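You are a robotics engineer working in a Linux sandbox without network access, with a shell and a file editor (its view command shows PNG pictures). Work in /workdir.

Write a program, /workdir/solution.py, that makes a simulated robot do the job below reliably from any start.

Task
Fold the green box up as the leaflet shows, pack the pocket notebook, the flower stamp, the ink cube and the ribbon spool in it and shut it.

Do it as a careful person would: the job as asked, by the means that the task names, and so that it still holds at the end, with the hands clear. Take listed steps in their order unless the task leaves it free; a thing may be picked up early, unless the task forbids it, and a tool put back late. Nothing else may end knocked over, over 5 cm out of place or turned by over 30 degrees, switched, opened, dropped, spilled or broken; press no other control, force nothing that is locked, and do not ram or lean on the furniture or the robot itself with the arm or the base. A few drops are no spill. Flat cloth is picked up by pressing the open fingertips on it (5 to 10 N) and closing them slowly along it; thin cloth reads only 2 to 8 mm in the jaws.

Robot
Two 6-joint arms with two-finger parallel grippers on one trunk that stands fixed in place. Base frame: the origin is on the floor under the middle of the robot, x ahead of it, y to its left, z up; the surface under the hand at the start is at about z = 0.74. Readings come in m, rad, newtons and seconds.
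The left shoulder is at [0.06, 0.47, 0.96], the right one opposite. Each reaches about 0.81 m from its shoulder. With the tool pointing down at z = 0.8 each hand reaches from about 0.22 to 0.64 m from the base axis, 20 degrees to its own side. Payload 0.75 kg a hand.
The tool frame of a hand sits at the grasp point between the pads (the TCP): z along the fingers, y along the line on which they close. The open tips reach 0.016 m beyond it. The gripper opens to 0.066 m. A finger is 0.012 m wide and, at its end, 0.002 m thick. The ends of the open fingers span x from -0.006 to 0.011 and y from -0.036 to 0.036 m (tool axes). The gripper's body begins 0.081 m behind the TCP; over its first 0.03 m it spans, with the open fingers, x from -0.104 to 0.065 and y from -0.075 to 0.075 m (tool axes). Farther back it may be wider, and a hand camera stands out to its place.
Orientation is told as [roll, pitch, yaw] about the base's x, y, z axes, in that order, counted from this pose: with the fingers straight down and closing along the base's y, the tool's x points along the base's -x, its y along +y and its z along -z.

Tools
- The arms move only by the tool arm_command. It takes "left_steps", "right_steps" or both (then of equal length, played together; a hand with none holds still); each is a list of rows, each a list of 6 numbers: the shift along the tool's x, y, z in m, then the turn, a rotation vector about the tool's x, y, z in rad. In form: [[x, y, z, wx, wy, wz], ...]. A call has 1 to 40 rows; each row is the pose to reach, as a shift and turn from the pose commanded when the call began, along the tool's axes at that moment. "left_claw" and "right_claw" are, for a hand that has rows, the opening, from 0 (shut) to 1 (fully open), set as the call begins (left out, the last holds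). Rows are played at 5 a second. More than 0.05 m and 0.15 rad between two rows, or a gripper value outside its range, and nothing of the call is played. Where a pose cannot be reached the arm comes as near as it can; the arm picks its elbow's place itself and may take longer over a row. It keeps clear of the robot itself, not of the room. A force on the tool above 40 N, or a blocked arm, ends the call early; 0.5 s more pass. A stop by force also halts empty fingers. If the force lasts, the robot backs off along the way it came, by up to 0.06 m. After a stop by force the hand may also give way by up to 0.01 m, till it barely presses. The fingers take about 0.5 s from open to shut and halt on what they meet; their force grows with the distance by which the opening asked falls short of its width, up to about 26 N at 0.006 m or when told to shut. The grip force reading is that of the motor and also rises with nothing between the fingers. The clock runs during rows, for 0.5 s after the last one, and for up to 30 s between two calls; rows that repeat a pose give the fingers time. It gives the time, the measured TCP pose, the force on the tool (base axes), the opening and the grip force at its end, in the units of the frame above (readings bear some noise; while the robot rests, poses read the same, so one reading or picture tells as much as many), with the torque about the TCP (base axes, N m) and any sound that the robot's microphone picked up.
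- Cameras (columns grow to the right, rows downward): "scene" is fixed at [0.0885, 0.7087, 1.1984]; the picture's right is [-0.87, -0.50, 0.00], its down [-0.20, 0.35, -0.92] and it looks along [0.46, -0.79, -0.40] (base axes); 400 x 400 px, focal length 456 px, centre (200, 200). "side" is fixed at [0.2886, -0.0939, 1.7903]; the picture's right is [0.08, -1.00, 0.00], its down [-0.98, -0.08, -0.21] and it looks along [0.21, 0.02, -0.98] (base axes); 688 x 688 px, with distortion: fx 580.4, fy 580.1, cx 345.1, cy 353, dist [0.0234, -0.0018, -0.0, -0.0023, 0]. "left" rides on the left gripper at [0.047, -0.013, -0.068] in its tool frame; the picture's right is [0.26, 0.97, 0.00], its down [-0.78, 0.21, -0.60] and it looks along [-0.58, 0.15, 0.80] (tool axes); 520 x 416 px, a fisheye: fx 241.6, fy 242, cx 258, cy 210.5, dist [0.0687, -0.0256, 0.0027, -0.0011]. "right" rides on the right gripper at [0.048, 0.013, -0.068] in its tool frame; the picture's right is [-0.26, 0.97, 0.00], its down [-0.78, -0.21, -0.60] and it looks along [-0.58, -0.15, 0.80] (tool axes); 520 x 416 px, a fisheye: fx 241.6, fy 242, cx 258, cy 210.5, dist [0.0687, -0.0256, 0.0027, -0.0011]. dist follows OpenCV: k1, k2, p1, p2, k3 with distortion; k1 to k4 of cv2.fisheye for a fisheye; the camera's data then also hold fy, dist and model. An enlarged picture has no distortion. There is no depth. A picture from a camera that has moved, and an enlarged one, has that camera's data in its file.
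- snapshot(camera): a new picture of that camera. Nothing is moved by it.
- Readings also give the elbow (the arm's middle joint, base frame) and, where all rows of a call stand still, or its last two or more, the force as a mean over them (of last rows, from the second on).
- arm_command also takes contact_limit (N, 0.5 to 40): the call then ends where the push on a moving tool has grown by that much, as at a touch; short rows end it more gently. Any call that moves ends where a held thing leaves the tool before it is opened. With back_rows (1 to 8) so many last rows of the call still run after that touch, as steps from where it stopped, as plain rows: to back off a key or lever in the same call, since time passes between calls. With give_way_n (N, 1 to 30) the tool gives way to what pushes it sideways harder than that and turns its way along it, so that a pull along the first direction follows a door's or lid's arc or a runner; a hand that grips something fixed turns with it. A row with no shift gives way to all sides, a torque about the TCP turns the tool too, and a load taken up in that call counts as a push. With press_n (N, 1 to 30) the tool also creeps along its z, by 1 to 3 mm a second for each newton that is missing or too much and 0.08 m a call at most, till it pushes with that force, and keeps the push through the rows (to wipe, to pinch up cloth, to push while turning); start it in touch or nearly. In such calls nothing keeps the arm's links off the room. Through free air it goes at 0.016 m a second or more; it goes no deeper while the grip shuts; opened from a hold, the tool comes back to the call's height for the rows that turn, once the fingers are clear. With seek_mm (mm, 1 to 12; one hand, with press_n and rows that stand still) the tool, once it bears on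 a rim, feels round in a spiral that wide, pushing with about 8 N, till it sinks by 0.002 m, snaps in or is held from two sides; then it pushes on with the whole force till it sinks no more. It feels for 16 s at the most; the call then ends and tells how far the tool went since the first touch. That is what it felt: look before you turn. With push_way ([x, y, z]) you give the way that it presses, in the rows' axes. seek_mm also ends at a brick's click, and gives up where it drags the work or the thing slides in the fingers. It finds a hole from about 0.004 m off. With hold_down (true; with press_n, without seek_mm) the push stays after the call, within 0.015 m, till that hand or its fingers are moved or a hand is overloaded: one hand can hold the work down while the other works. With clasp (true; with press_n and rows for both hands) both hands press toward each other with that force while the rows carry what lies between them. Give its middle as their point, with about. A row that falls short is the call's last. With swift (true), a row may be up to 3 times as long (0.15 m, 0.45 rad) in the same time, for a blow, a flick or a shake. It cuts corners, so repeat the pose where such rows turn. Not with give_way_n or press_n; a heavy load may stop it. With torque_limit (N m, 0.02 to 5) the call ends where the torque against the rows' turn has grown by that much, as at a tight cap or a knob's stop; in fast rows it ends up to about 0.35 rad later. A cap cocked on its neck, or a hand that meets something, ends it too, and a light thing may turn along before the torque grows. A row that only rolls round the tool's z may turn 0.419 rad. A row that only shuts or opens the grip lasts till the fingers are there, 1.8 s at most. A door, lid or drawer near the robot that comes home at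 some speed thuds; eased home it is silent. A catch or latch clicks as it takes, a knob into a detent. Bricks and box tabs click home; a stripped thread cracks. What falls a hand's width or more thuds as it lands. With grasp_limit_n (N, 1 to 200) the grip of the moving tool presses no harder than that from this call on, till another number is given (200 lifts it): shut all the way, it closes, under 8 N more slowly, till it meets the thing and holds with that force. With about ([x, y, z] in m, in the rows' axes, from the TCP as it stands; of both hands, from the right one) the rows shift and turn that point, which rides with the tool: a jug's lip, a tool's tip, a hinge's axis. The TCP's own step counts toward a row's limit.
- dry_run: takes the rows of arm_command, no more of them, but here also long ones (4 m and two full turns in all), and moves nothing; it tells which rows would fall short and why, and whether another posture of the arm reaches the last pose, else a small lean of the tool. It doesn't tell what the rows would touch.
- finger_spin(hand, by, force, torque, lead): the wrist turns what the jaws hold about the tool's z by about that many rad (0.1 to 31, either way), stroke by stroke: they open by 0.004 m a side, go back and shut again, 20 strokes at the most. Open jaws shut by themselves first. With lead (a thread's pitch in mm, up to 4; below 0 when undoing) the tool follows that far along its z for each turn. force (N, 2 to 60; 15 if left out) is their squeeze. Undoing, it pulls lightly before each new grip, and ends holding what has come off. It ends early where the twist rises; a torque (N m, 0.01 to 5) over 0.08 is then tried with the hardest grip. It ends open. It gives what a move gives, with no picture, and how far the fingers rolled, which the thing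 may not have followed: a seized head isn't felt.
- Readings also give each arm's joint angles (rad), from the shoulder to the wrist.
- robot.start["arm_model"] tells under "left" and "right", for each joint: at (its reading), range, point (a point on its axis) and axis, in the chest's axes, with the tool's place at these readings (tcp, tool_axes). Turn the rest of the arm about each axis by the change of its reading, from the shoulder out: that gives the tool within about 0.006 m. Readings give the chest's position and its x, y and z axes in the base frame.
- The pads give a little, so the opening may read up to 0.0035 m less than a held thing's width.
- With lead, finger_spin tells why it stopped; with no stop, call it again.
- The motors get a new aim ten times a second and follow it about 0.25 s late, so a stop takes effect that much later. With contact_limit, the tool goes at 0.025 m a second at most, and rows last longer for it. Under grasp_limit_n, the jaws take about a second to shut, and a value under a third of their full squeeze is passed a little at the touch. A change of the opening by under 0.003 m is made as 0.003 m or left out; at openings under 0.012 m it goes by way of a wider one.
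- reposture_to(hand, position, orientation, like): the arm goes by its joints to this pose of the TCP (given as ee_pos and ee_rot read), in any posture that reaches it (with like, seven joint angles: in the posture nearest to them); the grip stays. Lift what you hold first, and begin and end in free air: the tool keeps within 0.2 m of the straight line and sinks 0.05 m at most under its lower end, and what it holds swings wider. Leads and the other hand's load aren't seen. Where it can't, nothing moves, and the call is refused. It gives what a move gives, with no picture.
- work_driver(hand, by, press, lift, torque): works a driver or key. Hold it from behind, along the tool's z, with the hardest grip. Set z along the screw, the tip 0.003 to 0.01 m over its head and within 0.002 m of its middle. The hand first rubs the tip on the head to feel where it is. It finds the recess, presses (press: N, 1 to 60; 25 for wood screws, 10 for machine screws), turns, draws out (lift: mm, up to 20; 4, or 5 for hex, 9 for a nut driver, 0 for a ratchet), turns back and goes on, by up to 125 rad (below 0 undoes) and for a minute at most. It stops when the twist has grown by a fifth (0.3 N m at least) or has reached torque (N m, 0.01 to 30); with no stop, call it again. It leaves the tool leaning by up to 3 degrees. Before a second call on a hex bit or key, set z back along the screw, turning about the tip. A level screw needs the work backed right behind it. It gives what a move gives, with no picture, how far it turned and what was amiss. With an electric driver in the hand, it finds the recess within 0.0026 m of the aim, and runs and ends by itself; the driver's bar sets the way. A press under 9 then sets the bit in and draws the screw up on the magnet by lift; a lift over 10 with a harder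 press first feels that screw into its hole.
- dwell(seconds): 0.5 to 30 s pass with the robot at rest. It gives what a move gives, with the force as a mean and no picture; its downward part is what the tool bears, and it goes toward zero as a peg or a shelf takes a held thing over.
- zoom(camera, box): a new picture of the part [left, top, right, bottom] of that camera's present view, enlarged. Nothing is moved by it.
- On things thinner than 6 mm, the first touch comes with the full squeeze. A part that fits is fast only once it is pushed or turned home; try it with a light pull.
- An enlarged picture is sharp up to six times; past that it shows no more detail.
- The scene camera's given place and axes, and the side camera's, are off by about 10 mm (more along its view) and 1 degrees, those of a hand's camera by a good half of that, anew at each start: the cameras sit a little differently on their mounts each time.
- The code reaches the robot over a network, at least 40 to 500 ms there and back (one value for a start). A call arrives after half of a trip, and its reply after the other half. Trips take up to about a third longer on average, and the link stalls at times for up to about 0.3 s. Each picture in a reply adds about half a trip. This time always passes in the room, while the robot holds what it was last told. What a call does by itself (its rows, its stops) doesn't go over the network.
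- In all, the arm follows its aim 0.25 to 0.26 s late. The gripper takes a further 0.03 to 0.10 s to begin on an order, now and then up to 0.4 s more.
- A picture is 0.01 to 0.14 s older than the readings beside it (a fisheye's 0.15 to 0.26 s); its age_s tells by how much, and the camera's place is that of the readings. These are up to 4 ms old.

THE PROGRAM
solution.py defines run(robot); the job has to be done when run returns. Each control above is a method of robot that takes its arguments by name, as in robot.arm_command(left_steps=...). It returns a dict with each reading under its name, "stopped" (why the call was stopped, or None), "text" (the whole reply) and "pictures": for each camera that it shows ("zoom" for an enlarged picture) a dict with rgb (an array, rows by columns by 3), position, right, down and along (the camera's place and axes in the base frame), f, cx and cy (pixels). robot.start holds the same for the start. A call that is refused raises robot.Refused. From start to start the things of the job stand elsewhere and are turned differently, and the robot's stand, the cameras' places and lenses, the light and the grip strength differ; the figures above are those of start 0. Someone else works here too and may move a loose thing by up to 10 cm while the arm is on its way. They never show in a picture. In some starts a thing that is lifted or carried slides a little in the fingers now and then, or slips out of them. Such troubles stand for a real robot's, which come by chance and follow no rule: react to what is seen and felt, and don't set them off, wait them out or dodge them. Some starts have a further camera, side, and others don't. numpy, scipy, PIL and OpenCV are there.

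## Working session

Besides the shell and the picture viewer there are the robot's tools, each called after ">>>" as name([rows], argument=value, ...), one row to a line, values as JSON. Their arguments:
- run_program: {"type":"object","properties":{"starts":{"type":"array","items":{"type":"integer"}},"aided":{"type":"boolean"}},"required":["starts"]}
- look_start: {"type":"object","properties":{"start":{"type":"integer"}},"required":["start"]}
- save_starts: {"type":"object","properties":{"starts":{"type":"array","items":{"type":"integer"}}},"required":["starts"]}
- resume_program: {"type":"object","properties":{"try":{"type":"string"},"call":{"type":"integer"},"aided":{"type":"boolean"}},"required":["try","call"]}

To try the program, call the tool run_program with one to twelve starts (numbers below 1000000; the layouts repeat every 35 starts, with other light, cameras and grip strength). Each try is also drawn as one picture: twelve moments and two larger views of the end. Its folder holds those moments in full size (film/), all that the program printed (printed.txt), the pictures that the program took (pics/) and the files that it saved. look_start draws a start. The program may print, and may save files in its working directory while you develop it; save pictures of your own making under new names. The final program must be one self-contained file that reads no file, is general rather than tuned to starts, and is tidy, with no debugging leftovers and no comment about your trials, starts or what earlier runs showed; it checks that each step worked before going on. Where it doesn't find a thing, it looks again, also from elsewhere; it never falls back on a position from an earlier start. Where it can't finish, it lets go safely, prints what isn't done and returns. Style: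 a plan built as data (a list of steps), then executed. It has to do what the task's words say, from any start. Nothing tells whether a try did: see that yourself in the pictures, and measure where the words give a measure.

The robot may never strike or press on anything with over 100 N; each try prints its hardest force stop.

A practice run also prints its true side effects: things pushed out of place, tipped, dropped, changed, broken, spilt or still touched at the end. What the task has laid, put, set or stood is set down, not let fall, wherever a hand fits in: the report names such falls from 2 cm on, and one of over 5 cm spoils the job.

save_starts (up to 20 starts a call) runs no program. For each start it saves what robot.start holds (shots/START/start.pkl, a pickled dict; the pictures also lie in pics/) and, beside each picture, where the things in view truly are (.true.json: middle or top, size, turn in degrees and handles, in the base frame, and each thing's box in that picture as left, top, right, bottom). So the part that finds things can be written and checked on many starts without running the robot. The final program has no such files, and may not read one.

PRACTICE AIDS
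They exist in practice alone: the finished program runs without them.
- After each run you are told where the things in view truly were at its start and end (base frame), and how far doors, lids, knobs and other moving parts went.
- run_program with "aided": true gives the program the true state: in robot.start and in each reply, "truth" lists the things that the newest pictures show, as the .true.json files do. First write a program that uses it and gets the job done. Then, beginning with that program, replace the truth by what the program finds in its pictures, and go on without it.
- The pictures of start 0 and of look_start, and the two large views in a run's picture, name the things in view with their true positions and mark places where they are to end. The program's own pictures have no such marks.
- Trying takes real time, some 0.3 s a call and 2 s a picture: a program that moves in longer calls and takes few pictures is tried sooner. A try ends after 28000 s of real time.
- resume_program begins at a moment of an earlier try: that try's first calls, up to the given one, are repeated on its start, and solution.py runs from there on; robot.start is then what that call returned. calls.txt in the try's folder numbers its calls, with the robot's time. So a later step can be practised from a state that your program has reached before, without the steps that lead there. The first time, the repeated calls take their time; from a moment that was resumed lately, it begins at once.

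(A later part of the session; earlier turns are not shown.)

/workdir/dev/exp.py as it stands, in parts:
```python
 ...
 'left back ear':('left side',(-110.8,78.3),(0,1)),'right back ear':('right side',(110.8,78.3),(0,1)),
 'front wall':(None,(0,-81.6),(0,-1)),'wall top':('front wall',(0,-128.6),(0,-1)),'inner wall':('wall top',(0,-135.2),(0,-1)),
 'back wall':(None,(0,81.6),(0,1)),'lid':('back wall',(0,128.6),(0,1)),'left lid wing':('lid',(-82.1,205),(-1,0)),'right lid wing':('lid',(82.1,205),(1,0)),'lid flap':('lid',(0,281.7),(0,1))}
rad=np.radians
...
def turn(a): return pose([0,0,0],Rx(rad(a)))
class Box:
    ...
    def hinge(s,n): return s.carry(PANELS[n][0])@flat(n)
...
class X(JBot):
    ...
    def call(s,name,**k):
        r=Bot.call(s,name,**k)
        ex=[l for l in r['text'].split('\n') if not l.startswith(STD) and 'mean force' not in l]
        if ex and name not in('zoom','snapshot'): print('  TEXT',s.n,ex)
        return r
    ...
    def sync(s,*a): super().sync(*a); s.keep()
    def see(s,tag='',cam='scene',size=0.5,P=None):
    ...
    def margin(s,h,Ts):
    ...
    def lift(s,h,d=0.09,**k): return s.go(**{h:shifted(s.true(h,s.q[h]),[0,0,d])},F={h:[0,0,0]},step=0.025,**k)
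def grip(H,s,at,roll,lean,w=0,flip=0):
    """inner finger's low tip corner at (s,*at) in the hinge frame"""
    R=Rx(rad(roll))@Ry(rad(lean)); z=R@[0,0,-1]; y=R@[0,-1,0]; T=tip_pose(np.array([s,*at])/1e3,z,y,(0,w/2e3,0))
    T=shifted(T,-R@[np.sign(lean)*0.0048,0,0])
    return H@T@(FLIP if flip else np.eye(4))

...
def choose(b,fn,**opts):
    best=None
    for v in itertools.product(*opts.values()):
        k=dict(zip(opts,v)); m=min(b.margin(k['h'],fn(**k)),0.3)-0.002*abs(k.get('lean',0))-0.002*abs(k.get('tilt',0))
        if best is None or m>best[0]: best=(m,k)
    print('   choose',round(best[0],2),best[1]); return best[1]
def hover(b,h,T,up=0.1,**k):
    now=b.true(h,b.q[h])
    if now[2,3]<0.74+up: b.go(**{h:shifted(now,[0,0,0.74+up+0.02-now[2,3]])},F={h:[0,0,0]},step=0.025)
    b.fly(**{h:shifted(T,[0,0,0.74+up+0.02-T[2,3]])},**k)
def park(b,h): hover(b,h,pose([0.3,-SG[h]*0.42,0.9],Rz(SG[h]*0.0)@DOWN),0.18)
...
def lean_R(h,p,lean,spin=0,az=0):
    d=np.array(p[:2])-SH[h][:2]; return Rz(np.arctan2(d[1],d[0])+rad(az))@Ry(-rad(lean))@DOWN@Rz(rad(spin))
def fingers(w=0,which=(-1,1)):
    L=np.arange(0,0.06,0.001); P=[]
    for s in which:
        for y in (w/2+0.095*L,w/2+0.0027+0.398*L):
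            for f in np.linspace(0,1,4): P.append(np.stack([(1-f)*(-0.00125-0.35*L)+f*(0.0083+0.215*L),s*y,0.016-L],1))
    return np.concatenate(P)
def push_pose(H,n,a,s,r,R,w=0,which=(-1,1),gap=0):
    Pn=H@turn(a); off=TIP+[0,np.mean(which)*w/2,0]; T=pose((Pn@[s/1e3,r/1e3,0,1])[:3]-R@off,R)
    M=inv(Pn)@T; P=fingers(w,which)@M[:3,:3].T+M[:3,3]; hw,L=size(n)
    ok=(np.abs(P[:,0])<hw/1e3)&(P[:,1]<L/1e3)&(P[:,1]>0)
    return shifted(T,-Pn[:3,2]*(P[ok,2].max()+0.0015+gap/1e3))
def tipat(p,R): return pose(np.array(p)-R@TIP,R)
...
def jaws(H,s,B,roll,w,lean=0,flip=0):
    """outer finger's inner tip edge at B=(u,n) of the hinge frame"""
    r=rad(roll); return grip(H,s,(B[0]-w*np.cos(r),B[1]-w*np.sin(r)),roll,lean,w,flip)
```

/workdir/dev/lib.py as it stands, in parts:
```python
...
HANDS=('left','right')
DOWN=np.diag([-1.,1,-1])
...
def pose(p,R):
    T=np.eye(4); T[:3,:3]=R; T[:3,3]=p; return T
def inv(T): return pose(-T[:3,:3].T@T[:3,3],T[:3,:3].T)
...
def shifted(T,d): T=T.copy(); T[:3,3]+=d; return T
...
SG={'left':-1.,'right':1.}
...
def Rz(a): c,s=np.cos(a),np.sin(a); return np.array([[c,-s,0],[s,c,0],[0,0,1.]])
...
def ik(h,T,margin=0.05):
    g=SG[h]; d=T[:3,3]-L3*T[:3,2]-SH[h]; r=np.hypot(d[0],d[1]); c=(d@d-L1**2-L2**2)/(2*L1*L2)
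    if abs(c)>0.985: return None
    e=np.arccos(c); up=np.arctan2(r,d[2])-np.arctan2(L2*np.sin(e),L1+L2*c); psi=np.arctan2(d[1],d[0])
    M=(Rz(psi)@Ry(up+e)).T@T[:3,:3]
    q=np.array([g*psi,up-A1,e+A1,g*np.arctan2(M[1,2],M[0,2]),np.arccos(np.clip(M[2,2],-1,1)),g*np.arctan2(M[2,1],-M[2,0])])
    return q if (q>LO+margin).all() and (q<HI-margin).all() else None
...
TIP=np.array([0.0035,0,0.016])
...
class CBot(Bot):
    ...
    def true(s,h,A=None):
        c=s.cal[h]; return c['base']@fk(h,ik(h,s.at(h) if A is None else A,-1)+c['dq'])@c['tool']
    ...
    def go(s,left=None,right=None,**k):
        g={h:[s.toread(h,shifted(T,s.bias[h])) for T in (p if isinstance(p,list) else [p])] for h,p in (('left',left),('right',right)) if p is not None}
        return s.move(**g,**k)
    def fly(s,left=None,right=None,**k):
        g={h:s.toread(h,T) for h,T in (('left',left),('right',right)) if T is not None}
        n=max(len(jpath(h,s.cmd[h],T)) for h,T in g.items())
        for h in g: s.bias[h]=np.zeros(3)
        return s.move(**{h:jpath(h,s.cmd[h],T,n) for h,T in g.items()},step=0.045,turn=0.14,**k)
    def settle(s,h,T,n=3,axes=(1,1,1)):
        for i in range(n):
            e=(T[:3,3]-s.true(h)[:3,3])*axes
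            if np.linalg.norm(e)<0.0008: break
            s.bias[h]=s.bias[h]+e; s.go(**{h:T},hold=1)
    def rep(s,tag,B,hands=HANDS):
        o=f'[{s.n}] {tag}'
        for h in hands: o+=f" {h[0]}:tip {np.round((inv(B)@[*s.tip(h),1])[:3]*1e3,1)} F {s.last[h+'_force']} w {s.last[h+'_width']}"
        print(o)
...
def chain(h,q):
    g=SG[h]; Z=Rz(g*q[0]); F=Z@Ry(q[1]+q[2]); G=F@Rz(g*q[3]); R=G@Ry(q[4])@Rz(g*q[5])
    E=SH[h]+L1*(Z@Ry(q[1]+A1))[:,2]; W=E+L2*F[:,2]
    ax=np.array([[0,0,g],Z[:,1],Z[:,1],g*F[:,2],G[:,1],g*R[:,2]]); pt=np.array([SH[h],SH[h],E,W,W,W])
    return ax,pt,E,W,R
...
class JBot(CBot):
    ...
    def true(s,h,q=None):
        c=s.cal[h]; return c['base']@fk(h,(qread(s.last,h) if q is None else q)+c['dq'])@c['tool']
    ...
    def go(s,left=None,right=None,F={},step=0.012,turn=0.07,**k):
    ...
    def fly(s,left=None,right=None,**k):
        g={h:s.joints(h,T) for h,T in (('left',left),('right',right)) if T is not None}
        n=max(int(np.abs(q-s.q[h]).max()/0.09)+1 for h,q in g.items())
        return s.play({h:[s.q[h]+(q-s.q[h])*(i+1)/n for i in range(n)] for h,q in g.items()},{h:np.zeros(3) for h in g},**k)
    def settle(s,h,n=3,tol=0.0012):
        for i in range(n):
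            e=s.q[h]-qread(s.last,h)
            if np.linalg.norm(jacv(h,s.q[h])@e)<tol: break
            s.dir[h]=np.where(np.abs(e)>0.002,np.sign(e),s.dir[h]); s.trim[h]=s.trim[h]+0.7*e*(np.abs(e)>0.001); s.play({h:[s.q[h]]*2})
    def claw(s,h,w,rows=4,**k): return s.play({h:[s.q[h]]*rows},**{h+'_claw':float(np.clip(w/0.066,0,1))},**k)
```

View /workdir/dev/m.png

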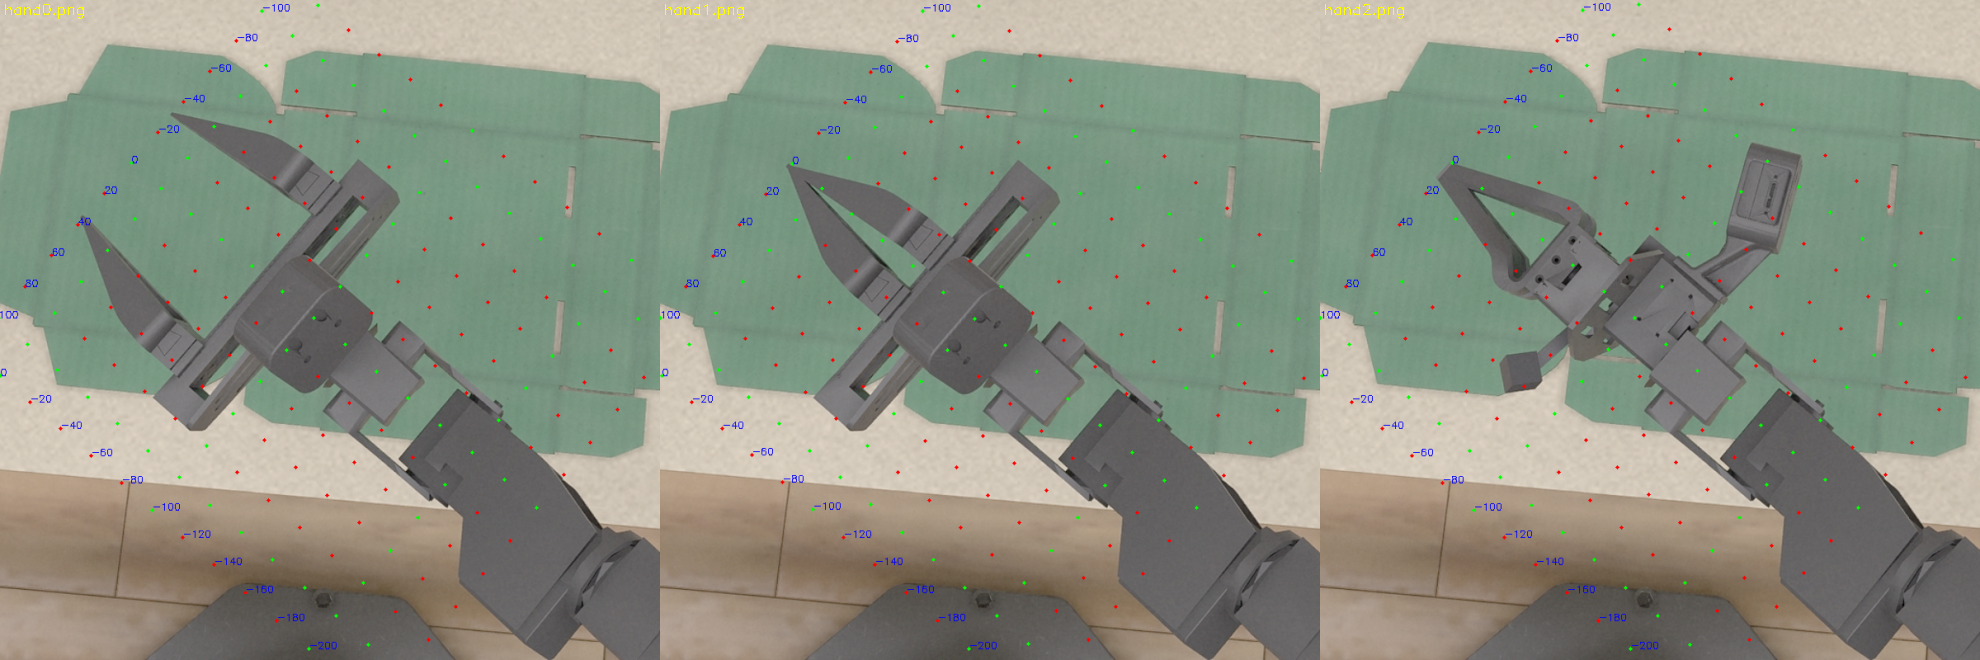

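```bash
cd /workdir; cat >> dev/exp.py <<'E'
def balls(h,T,w=66):
    c=1 if h=='right' else -1
    S=[(x,s*(w/2+y),z,r) for s in(-1,1) for x,y,z,r in((3,3,10,6),(2,6,-5,10),(0,10,-22,16),(0,14,-42,22),(0,15,-66,24))]
    S+=[(12,y,-94,27) for y in(-58,-30,0,30,58)]+[(0,0,-118,36),(0,0,-160,32),(0,0,-200,42),(-85,0,-92,33),(-55,0,-110,26),(60,c*13,-76,18),(42,c*13,-88,14)]
    S=np.array(S,float)/1e3; P=S[:,:3]@T[:3,:3].T+T[:3,3]; q=ik(h,T,-9)
    if q is None: return P,S[:,3]
    _,_,E,W,_=chain(h,q); A=np.array([W+(E-W)*t for t in np.linspace(.17,1,6)])
    return np.r_[P,A],np.r_[S[:,3],[.045]*6]
def gap(a,b): return (np.linalg.norm(a[0][:,None]-b[0][None],axis=2)-a[1][:,None]-b[1][None]).min()
def hold2(b,h,xys,others,force=14,leans=(25,30,35,40)):
    o=[balls('left' if h=='right' else 'right',T) for T in others]; best=None
    for xy,lean,spin,az in itertools.product(xys,leans,range(0,360,45),(-30,0,30)):
        p=(b.box.B@[xy[0]/1e3,xy[1]/1e3,0.0015,1])[:3]; R=lean_R(h,p,lean,spin,az); low=(fingers()@R.T)[:,2].min()-(R@TIP)[2]
        T=[tipat(p+[0,0,z-low],R) for z in (0.08,0.004,0)]; m=min(b.margin(h,T),0.25); B=balls(h,T[2],0)
        g=min([gap(B,x) for x in o]+[0.04]); fl=(B[0][:,2]-B[1])[10:].min()-0.74
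        sc=min(m/0.25,g/0.03,(fl-0.03)/0.03)-lean*0.002
        if best is None or sc>best[0]: best=(sc,T,xy,lean,spin,az,m,g,fl)
    print('   hold',np.round(best[0],2),best[2:]); T=best[1]
    hover(b,h,T[0],**{h+'_claw':0}); b.go(**{h:T[1]},step=0.02); b.go(**{h:T[2]},F={h:[0,0,-force]},hold=1)
E
cat > solution.py <<'E'
import sys
sys.path.insert(0,'/workdir/dev')
from exp import *
def run(robot):
    b=X(robot,resume=(32,223)); h='right'; s,lean=0,0
    b.lift(h,0.05); park(b,h); b.lift('left',0.12); b.see()
    H=b.box.hinge('front wall'); key=(((78,46),-45,66),((38,6),-45,66),((0,38),-45,66),((0,34),0,30),((0,15),0,10))
    k=choose(b,lambda h,flip:[jaws(H,s,B,r,w,0,flip) for B,r,w in key],h=[h],flip=(0,1))
    J=lambda B,roll,w: jaws(H,s,B,roll,w,lean,k['flip'])
    hold2(b,'left',[(0,35),(0,50)],[J(*x) for x in key])
    b.fly(right=J((98,76),-45,66),right_claw=1)
    b.go(right=[J((78,56),-45,66),J((36,16),-45,66)],right_claw=1); b.see('hook')
    b.go(right=[J((38*np.cos(t)+1.5*np.sin(t),38*np.sin(t)-1.5*np.cos(t)),-45,66) for t in rad(np.linspace(28,91,10))]); b.see('up'); b.rep('',H)
    for A,zB in (((-26.5,65),38),((-29,50),38),((-28,38),34),((-22,27),26),((-14,19),19),((-9,15),15)):
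        d=np.array(A)-(1,zB); w=np.hypot(*d); roll=-np.degrees(np.arctan2(d[1],-d[0]))
        b.go(right=J((1,zB),roll,w),right_claw=w/66,hold=1); b.see(f'{A} w {b.last["right_width"]} g {b.last["right_gripper_force"]} F {b.last["right_force"]}')
    b.claw(h,0,4); b.see(f'squeeze w {b.last["right_width"]}'); b.claw(h,0.02); b.lift(h,0.07); b.see('free',cam=['side','scene'])
E
```

```text
(no output)
```

>>> resume_program(try="032_start0", call=223, aided=true)

```text
start 0: the program ran to its end; ended at 470 s after 30 calls; force stops 2, the hardest at 47 N; side effects: kit box is still touched; kit box front is still touched; kit box roll is still touched; kit box inner is still touched; picture: runs/035_start0/film.png
truly, at the start (base frame, m): green box middle [0.487, -0.109, 0.741], turned -1.0 degrees; pocket notebook middle [0.627, 0.297, 0.748], turned -35.0 degrees; green box inside top [0.487, -0.107, 0.743], turned -1.0 degrees; flower stamp middle [0.43, 0.277, 0.75], turned 10.0 degrees; ink cube middle [0.37, -0.438, 0.75], turned -88.0 degrees; ribbon spool middle [0.558, -0.429, 0.749], turned -169.0 degrees; green box left front ear middle [0.376, -0.215, 0.741], turned to -0.0 degrees (shut 90.0, open 0.0); green box left side middle [0.377, -0.108, 0.741], turned to 0.0 degrees (shut 90.0, open 0.0); green box front wall middle [0.486, -0.214, 0.741], turned to -0.0 degrees (shut 90.0, open 0.0); green box wall top middle [0.486, -0.241, 0.741], turned to -0.0 degrees (shut 90.0, open 0.0); green box inner wall middle [0.485, -0.268, 0.741], turned to 0.0 degrees (shut 90.0, open 0.0); green box left lid wing middle [0.39, 0.101, 0.741], turned to 0.0 degrees (shut 90.0, open 0.0); green box left back ear middle [0.379, -0.003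, 0.741], turned to 0.0 degrees (shut 90.0, open 0.0); green box back wall middle [0.489, -0.004, 0.741], turned to -0.0 degrees (shut 90.0, open 0.0); green box right front ear middle [0.596, -0.218, 0.741], turned to -0.0 degrees (shut 90.0, open 0.0); green box lid middle [0.49, 0.096, 0.741], turned to 0.0 degrees (shut 90.0, open 0.0)
truly, at the end (base frame, m): green box middle [0.411, -0.073, 0.77], turned -4.0 degrees; pocket notebook middle [0.627, 0.297, 0.748], turned -35.0 degrees; green box inside top [0.411, -0.071, 0.771], turned -4.0 degrees; flower stamp middle [0.433, 0.298, 0.75], turned -3.0 degrees; ink cube middle [0.37, -0.438, 0.75], turned -88.0 degrees; ribbon spool middle [0.558, -0.429, 0.749], turned -169.0 degrees; green box inner wall middle [0.406, -0.142, 0.848], turned to 108.1 degrees (shut 90.0, open 0.0); green box wall top middle [0.404, -0.164, 0.846], turned to 2.5 degrees (shut 90.0, open 0.0); green box front wall middle [0.405, -0.156, 0.821], turned to 52.2 degrees (shut 90.0, open 0.0); green box back wall middle [0.418, 0.027, 0.742], turned to 20.1 degrees (shut 90.0, open 0.0); green box right back ear middle [0.48, 0.009, 0.767], turned to 81.3 degrees (shut 90.0, open 0.0); green box right front ear middle [0.467, -0.145, 0.824], turned to 81.3 degrees (shut 90.0, open 0.0); green box left front ear middle [0.345, -0.136, 0.824], turned to 81.3 degrees (shut 90.0, open 0.0); green box left back ear middle [0.353, 0.018, 0.767], turned to 82.3 degrees (shut 90.0, open 0.0); green box right side middle [0.501, -0.071, 0.792], turned to 82.1 degrees (shut 90.0, open 0.0); green box left side middle [0.322, -0.058, 0.792], turned to 82.1 degrees (shut 90.0, open 0.0)
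truly, parts that move: green box left front ear turns from 90 (shut) to 0 (open) degrees: -0 at the start, -0 to 104.5 on the way, 81.3 at the end; green box left side turns from 90 (shut) to 0 (open) degrees: 0 at the start, 0 to 86.1 on the way, 82.1 at the end; green box front wall turns from 90 (shut) to 0 (open) degrees: -0 at the start, -0 to 93.3 on the way, 52.2 at the end; green box wall top turns from 90 (shut) to 0 (open) degrees: -0 at the start, -3.3 to 12.7 on the way, 2.5 at the end; green box inner wall turns from 90 (shut) to 0 (open) degrees: 0 at the start, 0 to 110 on the way, 108.1 at the end; green box left lid wing turns from 90 (shut) to 0 (open) degrees: 0 at the start, 0 to 0 on the way, 0 at the end; green box left back ear turns from 90 (shut) to 0 (open) degrees: 0 at the start, 0 to 82.3 on the way, 82.3 at the end; green box back wall turns from 90 (shut) to 0 (open) degrees: -0 at the start, -0.2 to 20.1 on the way, 20.1 at the end
   [227]  [0.415, -0.071, 0.741] -3.7 tilt 0 {'rbe': 81.3, 'lbe': 82.3, 'rs': 77.3, 'iw': 67.2, 'ls': 76.9, 'rfe': 82.2, 'lfe': 81.9, 'wt': 1.5, 'fw': 52.4}
   choose 0.3 {'h': 'right', 'flip': 0}
   hold 0.85 ((0, 50), 25, 315, -30, 0.25, np.float64(0.02686668623111862), np.float64(0.057522211813087476))
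   [233] hook [0.415, -0.071, 0.741] -3.7 tilt 0 {'iw': 67.2, 'wt': 1.5, 'fw': 52.4, 'rbe': 81.3, 'rfe': 82.2, 'lfe': 81.9, 'lbe': 82.3, 'rs': 77.3, 'ls': 76.9}
   [235] up [0.415, -0.045, 0.748] -3.3 tilt 4 {'iw': 67.2, 'wt': 1.4, 'fw': 52.9, 'rbe': 81.3, 'rfe': 82.1, 'bw': 2.1, 'lfe': 81.9, 'rs': 77.2, 'lbe': 82.3, 'ls': 76.9}
[235]  l:tip [ -11.4 -136.3   10.1] F [-2.1, 2.6, 2.7] w 0.0 r:tip [ -3.6 -24.8  71.4] F [-6.5, -3.3, 2.0] w 0.066
   [237] (-26.5, 65) w 0.0446 g 25.2 F [0.3, 0.1, 2.8] [0.415, -0.04, 0.75] -3.4 tilt 4 {'iw': 88.9, 'wt': -3.3, 'fw': 40.7, 'rfe': 82.0, 'rbe': 81.3, 'bw': 2.8, 'lfe': 81.8, 'rs': 77.2, 'lbe': 82.3, 'ls': 76.9}
   [239] (-29, 50) w 0.0444 g 24.5 F [-6.0, -4.7, 1.0] [0.415, -0.051, 0.746] -3.8 tilt 3 {'iw': 91.3, 'wt': 2.0, 'fw': 57.4, 'rfe': 82.0, 'rbe': 81.3, 'bw': 2.0, 'lfe': 81.8, 'rs': 77.2, 'lbe': 82.3, 'ls': 76.9}
   [241] (-28, 38) w 0.0442 g 24.5 F [-3.5, -2.9, 1.2] [0.416, -0.058, 0.743] -3.9 tilt 1 {'iw': 95.1, 'wt': 4.1, 'fw': 67.3, 'rfe': 84.9, 'rbe': 81.3, 'lfe': 85.9, 'lbe': 82.3, 'rs': 77.0, 'ls': 76.7}
   [243] (-22, 27) w 0.0444 g 24.2 F [-9.1, -6.3, 8.8] [0.416, -0.06, 0.741] -3.8 tilt 0 {'iw': 94.9, 'wt': 4.1, 'fw': 73.0, 'rfe': 92.4, 'rbe': 81.3, 'lfe': 93.5, 'lbe': 82.3, 'rs': 77.2, 'ls': 76.9}
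   [245] (-14, 19) w 0.0444 g 24.4 F [-8.5, -6.2, 15.7] [0.416, -0.06, 0.741] -3.8 tilt 0 {'iw': 95.1, 'wt': 4.1, 'fw': 74.7, 'rfe': 94.7, 'rbe': 81.3, 'lfe': 95.8, 'lbe': 82.3, 'rs': 77.5, 'ls': 77.3}
   [247] (-9, 15) w 0.044 g 23.6 F [2.3, 4.8, 18.8] [0.416, -0.06, 0.741] -3.8 tilt 0 {'iw': 97.3, 'wt': 2.2, 'fw': 76.8, 'rfe': 97.3, 'rbe': 81.3, 'lfe': 98.4, 'lbe': 82.3, 'rs': 78.1, 'ls': 77.9}
   [249] squeeze w 0.0438 [0.416, -0.06, 0.741] -3.8 tilt 0 {'iw': 98.7, 'wt': 1.7, 'fw': 76.4, 'rfe': 96.9, 'rbe': 81.3, 'lfe': 98.1, 'lbe': 82.3, 'rs': 78.6, 'ls': 78.5}
   [253] free [0.411, -0.073, 0.77] -4.0 tilt 20 {'iw': 108.1, 'wt': 2.5, 'fw': 52.3, 'bw': 20.1, 'rbe': 81.3, 'rfe': 81.3, 'lfe': 81.3, 'lbe': 82.3, 'rs': 82.1, 'ls': 82.1}
```

```bash
cd /workdir; python3 - <<'E'
s=open('solution.py').read()
s=s.replace("b.lift('left',0.12); b.see()","b.lift('left',0.12); [b.sync(x,b.true(x,b.q[x])) for x in HANDS]; b.see()")
open('solution.py','w').write(s)
E
```

```text
(no output)
```

>>> resume_program(try="032_start0", call=223, aided=true)

```text
start 0: the program ran to its end; ended at 478 s after 32 calls; force stops 1, the hardest at 40 N; side effects: kit box is still touched; picture: runs/036_start0/film.png
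truly, at the start (base frame, m): green box middle [0.487, -0.109, 0.741], turned -1.0 degrees; pocket notebook middle [0.627, 0.297, 0.748], turned -35.0 degrees; green box inside top [0.487, -0.107, 0.743], turned -1.0 degrees; flower stamp middle [0.43, 0.277, 0.75], turned 10.0 degrees; ink cube middle [0.37, -0.438, 0.75], turned -88.0 degrees; ribbon spool middle [0.558, -0.429, 0.749], turned -169.0 degrees; green box left front ear middle [0.376, -0.215, 0.741], turned to -0.0 degrees (shut 90.0, open 0.0); green box left side middle [0.377, -0.108, 0.741], turned to 0.0 degrees (shut 90.0, open 0.0); green box front wall middle [0.486, -0.214, 0.741], turned to -0.0 degrees (shut 90.0, open 0.0); green box wall top middle [0.486, -0.241, 0.741], turned to -0.0 degrees (shut 90.0, open 0.0); green box inner wall middle [0.485, -0.268, 0.741], turned to 0.0 degrees (shut 90.0, open 0.0); green box left lid wing middle [0.39, 0.101, 0.741], turned to 0.0 degrees (shut 90.0, open 0.0); green box left back ear middle [0.379, -0.003, 0.741], turned to 0.0 degrees (shut 90.0, open 0.0); green box back wall middle [0.489, -0.004, 0.741], turned to -0.0 degrees (shut 90.0, open 0.0); green box right front ear middle [0.596, -0.218, 0.741], turned to -0.0 degrees (shut 90.0, open 0.0); green box lid middle [0.49, 0.096, 0.741], turned to 0.0 degrees (shut 90.0, open 0.0)
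truly, at the end (base frame, m): green box middle [0.415, -0.07, 0.741], turned -4.0 degrees; pocket notebook middle [0.627, 0.297, 0.748], turned -35.0 degrees; green box inside top [0.415, -0.069, 0.743], turned -4.0 degrees; flower stamp middle [0.43, 0.277, 0.75], turned 10.0 degrees; ink cube middle [0.37, -0.438, 0.75], turned -88.0 degrees; ribbon spool middle [0.558, -0.429, 0.749], turned -169.0 degrees; green box inner wall middle [0.407, -0.172, 0.804], turned to 68.6 degrees (shut 90.0, open 0.0); green box back wall middle [0.422, 0.035, 0.741], turned to 0.0 degrees (shut 90.0, open 0.0); green box right back ear middle [0.486, 0.007, 0.77], turned to 81.3 degrees (shut 90.0, open 0.0); green box left back ear middle [0.354, 0.016, 0.77], turned to 82.2 degrees (shut 90.0, open 0.0); green box wall top middle [0.407, -0.182, 0.782], turned to 1.5 degrees (shut 90.0, open 0.0); green box front wall middle [0.408, -0.166, 0.76], turned to 52.5 degrees (shut 90.0, open 0.0); green box right front ear middle [0.472, -0.157, 0.771], turned to 82.2 degrees (shut 90.0, open 0.0); green box right side middle [0.506, -0.077, 0.765], turned to 77.3 degrees (shut 90.0, open 0.0); green box left front ear middle [0.345, -0.148, 0.771], turned to 81.9 degrees (shut 90.0, open 0.0); green box left side middle [0.323, -0.064, 0.765], turned to 76.9 degrees (shut 90.0, open 0.0)
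truly, parts that move: green box left front ear turns from 90 (shut) to 0 (open) degrees: -0 at the start, -0 to 96.1 on the way, 81.9 at the end; green box left side turns from 90 (shut) to 0 (open) degrees: 0 at the start, 0 to 83 on the way, 76.9 at the end; green box front wall turns from 90 (shut) to 0 (open) degrees: -0 at the start, -0 to 91.6 on the way, 52.5 at the end; green box wall top turns from 90 (shut) to 0 (open) degrees: -0 at the start, -0 to 8.8 on the way, 1.5 at the end; green box inner wall turns from 90 (shut) to 0 (open) degrees: 0 at the start, 0 to 116.9 on the way, 68.6 at the end; green box left lid wing turns from 90 (shut) to 0 (open) degrees: 0 at the start, 0 to 0 on the way, 0 at the end; green box left back ear turns from 90 (shut) to 0 (open) degrees: 0 at the start, 0 to 82.3 on the way, 82.2 at the end; green box back wall turns from 90 (shut) to 0 (open) degrees: -0 at the start, -0 to 0.3 on the way, 0 at the end
'wt': 1.5, 'fw': 52.4}
   choose 0.3 {'h': 'right', 'flip': 0}
   hold 0.85 ((0, 50), 25, 315, -30, 0.25, np.float64(0.02686668623111862), np.float64(0.057522211813087476))
   [235] hook [0.415, -0.071, 0.741] -3.6 tilt 0 {'wt': 4.3, 'iw': 95.1, 'fw': 55.8, 'rfe': 82.2, 'rbe': 81.3, 'lbe': 82.3, 'lfe': 81.9, 'rs': 77.3, 'ls': 76.9}
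   [237] up [0.415, -0.071, 0.741] -3.7 tilt 0 {'iw': 67.2, 'wt': 1.0, 'fw': 83.0, 'rbe': 81.3, 'rfe': 87.5, 'lbe': 82.3, 'lfe': 87.5, 'rs': 76.1, 'ls': 75.6}
[237]  l:tip [   1.2 -131.9    2.3] F [-4.0, 4.0, 21.1] w 0.0 r:tip [ -1.6 -18.5  59.8] F [-8.3, -5.1, 3.6] w 0.066
   [239] (-26.5, 65) w 0.0392 g 0.4 F [2.3, 0.1, 4.1] [0.415, -0.071, 0.741] -3.8 tilt 0 {'wt': 1.2, 'iw': 70.5, 'fw': 86.8, 'rfe': 88.7, 'rbe': 81.3, 'lbe': 82.3, 'lfe': 88.7, 'rs': 76.0, 'ls': 75.8}
   [241] (-29, 50) w 0.0318 g 0.1 F [-9.8, -9.2, 10.6] [0.415, -0.071, 0.741] -3.4 tilt 0 {'wt': 5.1, 'iw': 81.7, 'fw': 91.6, 'rfe': 95.6, 'rbe': 81.3, 'lbe': 82.3, 'lfe': 95.6, 'rs': 77.6, 'ls': 77.6}
   [243] (-28, 38) w 0.028 g 0.1 F [-13.1, -12.6, 20.7] [0.415, -0.071, 0.741] -3.4 tilt 0 {'wt': 8.8, 'iw': 85.5, 'fw': 91.6, 'rfe': 96.1, 'rbe': 81.3, 'lbe': 82.3, 'lfe': 96.1, 'rs': 79.1, 'ls': 79.1}
  TEXT 244 ['stopped in row 3 (right hand): the force on the tool passed its limit at 40 N (the readings are from after the stop); the commanded pose is now the measured one']
STOPPED stopped in row 3 (right hand): the force on the tool passed its limit at 40 N (the readings are from after the stop); the commanded pose is now the measured one
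   [245] (-22, 27) w 0.028 g 2.8 F [4.4, 3.8, 3.2] [0.415, -0.071, 0.741] -3.5 tilt 0 {'wt': 6.5, 'iw': 96.4, 'fw': 90.8, 'rfe': 92.1, 'rbe': 81.3, 'lbe': 82.3, 'lfe': 92.1, 'rs': 80.4, 'ls': 80.3}
   [247] (-14, 19) w 0.0182 g 7.2 F [-13.3, -13.2, 25.0] [0.417, -0.069, 0.741] -2.9 tilt 0 {'wt': 7.9, 'iw': 106.5, 'fw': 90.6, 'rfe': 90.9, 'rbe': 81.3, 'lbe': 82.3, 'lfe': 90.9, 'rs': 81.7, 'ls': 81.6}
   [249] (-9, 15) w 0.0168 g 25.8 F [-3.4, -4.2, 36.6] [0.417, -0.069, 0.741] -2.8 tilt 0 {'wt': 6.0, 'iw': 110.2, 'fw': 90.6, 'rfe': 90.6, 'rbe': 81.3, 'lbe': 82.3, 'lfe': 90.6, 'rs': 81.9, 'ls': 81.9}
   [251] squeeze w 0.0136 [0.417, -0.068, 0.741] -2.9 tilt 0 {'wt': 5.1, 'iw': 116.9, 'fw': 90.6, 'rfe': 90.4, 'rbe': 81.3, 'lbe': 82.2, 'lfe': 90.4, 'rs': 83.0, 'ls': 83.0}
   [255] free [0.415, -0.07, 0.741] -4.0 tilt 0 {'iw': 68.6, 'rbe': 81.3, 'lbe': 82.2, 'wt': 1.5, 'fw': 52.5, 'rfe': 82.2, 'rs': 77.3, 'lfe': 81.9, 'ls': 76.9}
```

```bash
cd /workdir; cat > dev/exp2.py <<'E'
from exp import *
OTHER={'left':'right','right':'left'}
RECT={'left side':(78.3,47),'right side':(78.3,47),'left front ear':(21,59.5),'right front ear':(21,59.5),'left back ear':(21,54),'right back ear':(21,54),'front wall':(88,47),'wall top':(83.5,6.6),'inner wall':(82,47.6),'back wall':(86.5,47),'lid':(82,153),'left lid wing':(62,39.2),'right lid wing':(62,39.2),'lid flap':(72,38.8)}
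def panel_gap(box,P,r,skip=()):
    g=9
    for n,(hw,L) in RECT.items():
        if n in skip: continue
        M=inv(box.hinge(n)@turn(box.a[n])); p=P@M[:3,:3].T+M[:3,3]
        g=min(g,(np.linalg.norm(p-np.clip(p,[-hw/1e3,0,-.0015],[hw/1e3,L/1e3,.0015]),axis=1)-r).min())
    return g
def score(b,h,Ts,box=None,other=True):
    m=b.margin(h,Ts)
    if m<0: return m-1
    o=balls(OTHER[h],b.true(OTHER[h],b.q[OTHER[h]]),20); g=9
    for T in Ts:
        P,r=balls(h,T,40); body=slice(10,None)
        g=min(g,(P[body,2]-r[body]).min()-0.745,panel_gap(box or b.box,P[body],r[body]),(np.linalg.norm(np.maximum(P[:,[0,2]]-[0.18,0.835],0),axis=1)-r).min())
        if other: g=min(g,gap((P,r),o))
    return min(m/0.25,g/0.02,1)
def pick(b,fn,box=None,**opts):
    best=None
    for v in itertools.product(*opts.values()):
        k=dict(zip(opts,v)); m=score(b,k['h'],fn(**k),box)-0.012*abs(k.get('lean',0))-0.001*abs(k.get('s',0))
        if best is None or m>best[0]: best=(m,k)
    print('   pick',round(best[0],2),best[1]); return best[1]
def over(b,h,T,up=0.11,**k):
    hover(b,h,T,up,**k); b.sync(h,b.true(h,b.q[h]))
def pinch(b,h,n,s,lean,flip,L,top,S=11,press=15,d=9,err=0):
    H=b.box.hinge(n); a=b.box.a[n]; w=L*np.cos(rad(a))+d+5; P=lambda th,w,z=1.5:grip(H,s,(-d,z+max(th,0)*.04),th+err,lean,w,flip)
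    r0=-5.5 if a<4 else 0; z0=max(1.5,-1.5-w*np.sin(rad(r0)))
    b.go(**{h:P(r0,w,z0+6),h+'_claw':w/66},F={h:[0,0,0]}); b.settle(h)
    b.go(**{h:P(r0,w,z0)},F={h:[0,0,-press]},hold=1)
    if a<4: b.go(**{h:[P(t,w-3,max(1.5,-1.5-w*np.sin(rad(t)))) for t in np.linspace(r0,1,22)],h+'_claw':(w-16)/66},grasp_limit_n=S); r0=1
    else: b.claw(h,(w-16)/1e3,4,grasp_limit_n=S)
    w0=b.last[h+'_width']*1e3
    b.go(**{h:[P(t,w0) for t in np.linspace(r0,top,6)[1:]]},turn=0.1,hold=4); w1=b.last[h+'_width']*1e3; g=b.last[h+'_gripper_force']
    b.go(**{h:P(top,min(66,w+3),3),h+'_claw':min(1,(w+3)/66)},F={h:[0,0,0]},hold=1); b.see(f'pinch {n} w-L {w0-L:.1f} {w1-L:.1f} g {g}',cam=['side','scene'])
def clamp(b,h,n,s,lean,flip,L):
    H=b.box.hinge(n); a=rad(b.box.a[n]); w0=L*np.cos(a); hb=L*np.sin(a)
    b.go(**{h:grip(H,s,(-2,1.5),-3,lean,w0+8,flip),h+'_claw':(w0+8)/66})
    path=[grip(H,s,(L*np.cos(t)-hb/np.tan(t)/2,L*np.sin(t)-hb+3),0,lean,0,flip) for t in np.linspace(a,np.pi/2,7)]
    b.go(**{h:path,h+'_claw':0},grasp_limit_n=200,hold=2); b.see(f'clamp w {b.last[h+"_width"]}')
    return L-hb+3
def cross_w(g,d,roll): g=rad(g); return (d*np.sin(g)+1.5*(1+np.cos(g))+2.7*max(0,-np.cos(g-rad(roll))))/np.sin(g-rad(roll))
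def cross2(b,h,n,s,lean,flip,L,goal,d=36,roll=35,wait=12):
    H=b.box.hinge(n); P=lambda w,z=1.5:grip(H,s,(-d,z+1.5),roll,lean,w,flip); w=cross_w(90,d,roll)+4
    b.go(**{h:[jaws(H,s,(3,L-15),roll/2,w/2,lean,flip),P(w,5)],h+'_claw':w/66},F={h:[0,0,0]}); b.go(**{h:P(w)},F={h:[0,0,-14]},hold=1); b.see('cross ready')
    wend=cross_w(goal,d,roll); ws=np.linspace(w,wend,5)[1:]
    for x in ws: b.go(**{h:P(x),h+'_claw':x/66},hold=1)
    b.see(f'cross {wend:.1f} {b.last[h+"_width"]} g {b.last[h+"_gripper_force"]}'); b.call('dwell',seconds=wait)
    for x in np.linspace(wend,w+6,4)[1:]: b.go(**{h:P(x),h+'_claw':x/66},F={h:[0,0,-6]})
    T=P(w+6); b.go(**{h:[P(w+6,6),shifted(P(w+6,6),-0.03*T[:3,2]+[0,0,0.03])]},F={h:[0,0,0]}); b.see('cross done')
def fold_keys(b,n,L):
    H=b.box.hinge(n)
    return lambda h,s,lean,flip:[grip(H,s,(-9,90),0,lean,50,flip)]+[grip(H,s,(-9,1.5),t,lean,58,flip) for t in (-5,20,42)]+[grip(H,s,(0,L-15),0,lean,0,flip),grip(H,s,(-36,3),35,lean,50,flip),grip(H,s,(-36,3),35,lean,18,flip)]
def raise_it(b,h,n,L,ss,err=0):
    b.see(cam=['side','scene']); k=pick(b,fold_keys(b,n,L),h=[h],s=ss,lean=(-25,-15,-8,0,8,15,25),flip=(0,1)); a=(h,n,k['s'],k['lean'],k['flip'],L)
    over(b,h,fold_keys(b,n,L)(**k)[0])
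    for i in range(6):
        if b.box.a[n]>17: break
        pinch(b,*a,top=30 if b.box.a[n]<4 else 44,err=err)
    return a,clamp(b,*a)
def sweep(b,h,n,goal=143,wait=10):
    H=b.box.hinge(n); s=np.sign(H[2,0])*8
    def fn(h,lean,spin,az):
        R=lean_R(h,H[:3,3],lean,spin,az); return [push_pose(H,n,0,s,36,R,gap=12)]+[push_pose(H,n,a,s,36,R) for a in np.linspace(0,goal,15)]
    k=pick(b,lambda **k:fn(**k)[::5],h=[h],lean=(0,10,20,28,36),spin=(0,90,180,270),az=(0,)); T=fn(**k)
    over(b,h,T[0],0.08,**{h+'_claw':0}); b.go(**{h:T[0]},step=0.02); b.go(**{h:T[1:]}); b.see(n,cam=['side','scene']); b.call('dwell',seconds=wait)
    b.go(**{h:T[-2:6:-1]}); b.lift(h,0.06); b.see('free',cam=['side','scene'])
E
cat > solution.py <<'E'
import sys
sys.path.insert(0,'/workdir/dev')
from exp2 import *
def run(robot):
    b=X(robot); h='right'
    for x in HANDS: b.sync(x,pose([0.3,-SG[x]*0.42,0.98],DOWN))
    a,r=raise_it(b,h,'left side',47,(-20,0,20))
    G=inv(b.box.B)@b.true(h,b.q[h]); b.box.B=pose([0.405,-0.10,0.7414],Rz(rad(-3))); b.go(right=b.box.B@G,step=0.008); b.see('moved')
    cross2(b,*a,152)
    a,r=raise_it(b,h,'right side',47,(-20,0,20,40)); cross2(b,*a,152); park(b,h); b.see(cam=['side','scene'])
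E
```

```text
(no output)
```

>>> run_program(starts=[0], aided=true)

```text
start 0: the program crashed; ended at 102 s after 59 calls; force stops 2, the hardest at 40 N; side effects: none; picture: runs/037_start0/film.png
truly, at the start (base frame, m): green box middle [0.487, -0.109, 0.741], turned -1.0 degrees; pocket notebook middle [0.627, 0.297, 0.748], turned -35.0 degrees; green box inside top [0.487, -0.107, 0.743], turned -1.0 degrees; flower stamp middle [0.43, 0.277, 0.75], turned 10.0 degrees; ink cube middle [0.37, -0.438, 0.75], turned -88.0 degrees; ribbon spool middle [0.558, -0.429, 0.749], turned -169.0 degrees; green box left front ear middle [0.376, -0.215, 0.741], turned to -0.0 degrees (shut 90.0, open 0.0); green box left side middle [0.377, -0.108, 0.741], turned to 0.0 degrees (shut 90.0, open 0.0); green box front wall middle [0.486, -0.214, 0.741], turned to -0.0 degrees (shut 90.0, open 0.0); green box wall top middle [0.486, -0.241, 0.741], turned to -0.0 degrees (shut 90.0, open 0.0); green box inner wall middle [0.485, -0.268, 0.741], turned to 0.0 degrees (shut 90.0, open 0.0); green box left lid wing middle [0.39, 0.101, 0.741], turned to 0.0 degrees (shut 90.0, open 0.0); green box left back ear middle [0.379, -0.003, 0.741], turned to 0.0 degrees (shut 90.0, open 0.0); green box back wall middle [0.489, -0.004, 0.741], turned to -0.0 degrees (shut 90.0, open 0.0); green box right front ear middle [0.596, -0.218, 0.741], turned to -0.0 degrees (shut 90.0, open 0.0); green box lid middle [0.49, 0.096, 0.741], turned to 0.0 degrees (shut 90.0, open 0.0)
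truly, at the end (base frame, m): green box middle [0.553, -0.098, 0.741], turned -4.0 degrees; pocket notebook middle [0.627, 0.297, 0.748], turned -35.0 degrees; green box inside top [0.553, -0.097, 0.743], turned -4.0 degrees; flower stamp middle [0.43, 0.277, 0.75], turned 10.0 degrees; ink cube middle [0.37, -0.438, 0.75], turned -88.0 degrees; ribbon spool middle [0.558, -0.429, 0.749], turned -169.0 degrees; green box left side middle [0.443, -0.091, 0.742], turned to 1.2 degrees (shut 90.0, open 0.0); green box left front ear middle [0.436, -0.198, 0.742], turned to 0.5 degrees (shut 90.0, open 0.0); green box left back ear middle [0.45, 0.013, 0.743], turned to 1.1 degrees (shut 90.0, open 0.0); green box front wall middle [0.546, -0.203, 0.742], turned to 0.2 degrees (shut 90.0, open 0.0); green box wall top middle [0.545, -0.23, 0.742], turned to 0.0 degrees (shut 90.0, open 0.0); green box inner wall middle [0.543, -0.257, 0.742], turned to 0.0 degrees (shut 90.0, open 0.0); green box back wall middle [0.56, 0.007, 0.742], turned to 0.0 degrees (shut 90.0, open 0.0); green box left lid wing middle [0.467, 0.116, 0.742], turned to 0.3 degrees (shut 90.0, open 0.0); green box lid middle [0.567, 0.107, 0.742], turned to -0.0 degrees (shut 90.0, open 0.0); green box right side middle [0.663, -0.106, 0.742], turned to 0.0 degrees (shut 90.0, open 0.0)
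truly, parts that move: green box left front ear turns from 90 (shut) to 0 (open) degrees: -0 at the start, -0 to 0.5 on the way, 0.5 at the end; green box left side turns from 90 (shut) to 0 (open) degrees: 0 at the start, 0 to 1.2 on the way, 1.2 at the end; green box front wall turns from 90 (shut) to 0 (open) degrees: -0 at the start, -0 to 0.6 on the way, 0.2 at the end; green box wall top turns from 90 (shut) to 0 (open) degrees: -0 at the start, -0 to -0 on the way, 0 at the end; green box inner wall turns from 90 (shut) to 0 (open) degrees: 0 at the start, 0 to 0 on the way, 0 at the end; green box left lid wing turns from 90 (shut) to 0 (open) degrees: 0 at the start, 0 to 0.3 on the way, 0.3 at the end; green box left back ear turns from 90 (shut) to 0 (open) degrees: 0 at the start, 0 to 1.3 on the way, 1.1 at the end; green box back wall turns from 90 (shut) to 0 (open) degrees: -0 at the start, -0 to 0.8 on the way, 0 at the end
{'h': 'right', 's': -20, 'lean': -25, 'flip': 0}
   [13] pinch left side w-L -3.2 -4.2 g 0.2 [0.495, -0.116, 0.743] -2.9 tilt 1 {}
  TEXT 20 ['stopped in row 3 (right hand): the force on the tool passed its limit at 40 N (the readings are from after the stop); the commanded pose is now the measured one']
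STOPPED stopped in row 3 (right hand): the force on the tool passed its limit at 40 N (the readings are from after the stop); the commanded pose is now the measured one
   [23] pinch left side w-L -3.0 -2.2 g 0.1 [0.506, -0.113, 0.741] -3.4 tilt 0 {'lbe': 1.2}
   [32] pinch left side w-L -2.8 -4.0 g 0.0 [0.513, -0.112, 0.744] -5.2 tilt 1 {'lbe': 1.1}
   [39] pinch left side w-L -2.8 -4.6 g 0.0 [0.526, -0.108, 0.741] -5.5 tilt 0 {'lbe': 1.2}
  TEXT 42 ['stopped in row 8 (right hand): the force on the tool passed its limit at 40 N (the readings are from after the stop); the commanded pose is now the measured one']
STOPPED stopped in row 8 (right hand): the force on the tool passed its limit at 40 N (the readings are from after the stop); the commanded pose is now the measured one
   [46] pinch left side w-L 1.0 1.2 g 0.0 [0.528, -0.105, 0.742] -5.6 tilt 0 {'lbe': 1.2}
   [54] pinch left side w-L -2.8 -4.6 g 0.1 [0.539, -0.1, 0.741] -5.0 tilt 0 {'lbe': 1.2}
   [57] clamp w 0.0 [0.553, -0.098, 0.741] -3.8 tilt 0 {'ls': 1.2, 'lbe': 1.1}
   [59] moved [0.553, -0.098, 0.741] -3.8 tilt 0 {'ls': 1.2, 'lbe': 1.1}
Traceback (most recent call last):
  File "solution.py", line 9, in run
    cross2(b,*a,152)
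    ~~~~~~^^^^^^^^^^
  File "/workdir/dev/exp2.py", line 47, in cross2
    b.go(**{h:[jaws(H,s,(3,L-15),roll/2,w/2,lean,flip),P(w,5)],h+'_claw':w/66},F={h:[0,0,0]}); b.go(**{h:P(w)},F={h:[0,0,-14]},hold=1); b.see('cross ready')
    ~~~~^^^^^^^^^^^^^^^^^^^^^^^^^^^^^^^^^^^^^^^^^^^^^^^^^^^^^^^^^^^^^^^^^^^^^^^^^^^^^^^^^^^^^
  File "/workdir/dev/lib.py", line 171, in go
    for h in goals: Q[h]+=[s.joints(h,blend(prev[h],nx[h],(j+1)/n)) for j in range(n)]
                           ~~~~~~~~^^^^^^^^^^^^^^^^^^^^^^^^^^^^^^^^
  File "/workdir/dev/lib.py", line 151, in joints
    assert (q>LO).all() and (q<HI).all(),('limits',h,q)
           ^^^^^^^^^^^^^^^^^^^^^^^^^^^^^
AssertionError: ('limits', 'right', array([0.44  , 1.2254, 0.6216, 0.7125, 1.624 , 2.2006]))
```

```bash
cd /workdir; cat $(ls -d runs/* | tail -1)/printed.txt | cut -c1-200 | head -12
```

```text
   [4]  [0.487, -0.109, 0.741] -0.6 tilt 0 {}
   pick 0.47 {'h': 'right', 's': -20, 'lean': -25, 'flip': 0}
   [13] pinch left side w-L -3.2 -4.2 g 0.2 [0.495, -0.116, 0.743] -2.9 tilt 1 {}
  TEXT 20 ['stopped in row 3 (right hand): the force on the tool passed its limit at 40 N (the readings are from after the stop); the commanded pose is now the measured one']
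STOPPED stopped in row 3 (right hand): the force on the tool passed its limit at 40 N (the readings are from after the stop); the commanded pose is now the measured one
   [23] pinch left side w-L -3.0 -2.2 g 0.1 [0.506, -0.113, 0.741] -3.4 tilt 0 {'lbe': 1.2}
   [32] pinch left side w-L -2.8 -4.0 g 0.0 [0.513, -0.112, 0.744] -5.2 tilt 1 {'lbe': 1.1}
   [39] pinch left side w-L -2.8 -4.6 g 0.0 [0.526, -0.108, 0.741] -5.5 tilt 0 {'lbe': 1.2}
  TEXT 42 ['stopped in row 8 (right hand): the force on the tool passed its limit at 40 N (the readings are from after the stop); the commanded pose is now the measured one']
STOPPED stopped in row 8 (right hand): the force on the tool passed its limit at 40 N (the readings are from after the stop); the commanded pose is now the measured one
   [46] pinch left side w-L 1.0 1.2 g 0.0 [0.528, -0.105, 0.742] -5.6 tilt 0 {'lbe': 1.2}
   [54] pinch left side w-L -2.8 -4.6 g 0.1 [0.539, -0.1, 0.741] -5.0 tilt 0 {'lbe': 1.2}
```

```bash
cd /workdir; python3 - <<'E'
s=open('dev/exp2.py').read()
a=s.index('def pinch('); e=s.index('def clamp(')
s=s[:a]+'''def pinch(b,h,n,s,lean,flip,L,top,S=13,press=14,d=7,r0=-2.2):
    H=b.box.hinge(n); a=b.box.a[n]; w=L*np.cos(rad(a))+d+5; P=lambda th,w,z=1.5:grip(H,s,(-d,z+max(th,0)*.04),th,lean,w,flip); o=f'pinch {n} r0 {r0:.1f}'
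    def note(t):
        nonlocal o; F=np.array(b.last[h+'_force']); M=inv(H)@b.true(h); y=M[:3,1]*np.sign(M[1,1])
        o+=f" |{t} F {H[:3,1]@F:.0f},{F[2]:.0f} tq {H[:3,0]@b.last[h+'_wrist_torque']:.2f} r {np.degrees(np.arcsin(y[2])):.1f} w {b.last[h+'_width']*1e3-L:.1f} g {b.last[h+'_gripper_force']:.0f}"
    if a>4: r0=0
    b.go(**{h:P(r0,w,9),h+'_claw':w/66},F={h:[0,0,0]}); b.settle(h); note('air')
    b.go(**{h:P(r0,w)},F={h:[0,0,-press]},hold=2); note('down')
    b.claw(h,(L*np.cos(rad(a))-10)/1e3,4,grasp_limit_n=S); note('sq'); w0=b.last[h+'_width']*1e3
    if a<4: b.go(**{h:P(r0-1.2,w0,2)},hold=1); note('deep')
    b.go(**{h:[P(t,w0) for t in np.linspace(r0,top,6)[1:]]},turn=0.1,hold=4); note('top')
    b.go(**{h:P(top,min(66,w+3),5),h+'_claw':min(1,(w+3)/66)},F={h:[0,0,0]},hold=1); b.see(o,cam=['side','scene'])
'''+s[e:]
s=s.replace("def raise_it(b,h,n,L,ss,err=0):\n    b.see(cam=['side','scene']); k=pick(b,fold_keys(b,n,L),","def raise_it(b,h,n,L,ss,last=7):\n    b.see(cam=['side','scene']); k=pick(b,lambda **k:fold_keys(b,n,L)(**k)[:last],").replace(",err=err)",",r0=(-2.2,-3,-1.4)[i%3])")
s=s.replace("    return a,clamp(b,*a)","    assert b.box.a[n]>15\n    return a,clamp(b,*a)")
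open('dev/exp2.py','w').write(s)
s=open('solution.py').read().replace("47,(-20,0,20))","47,(-20,0,20),5)")
open('solution.py','w').write(s)
E
```

```text
(no output)
```

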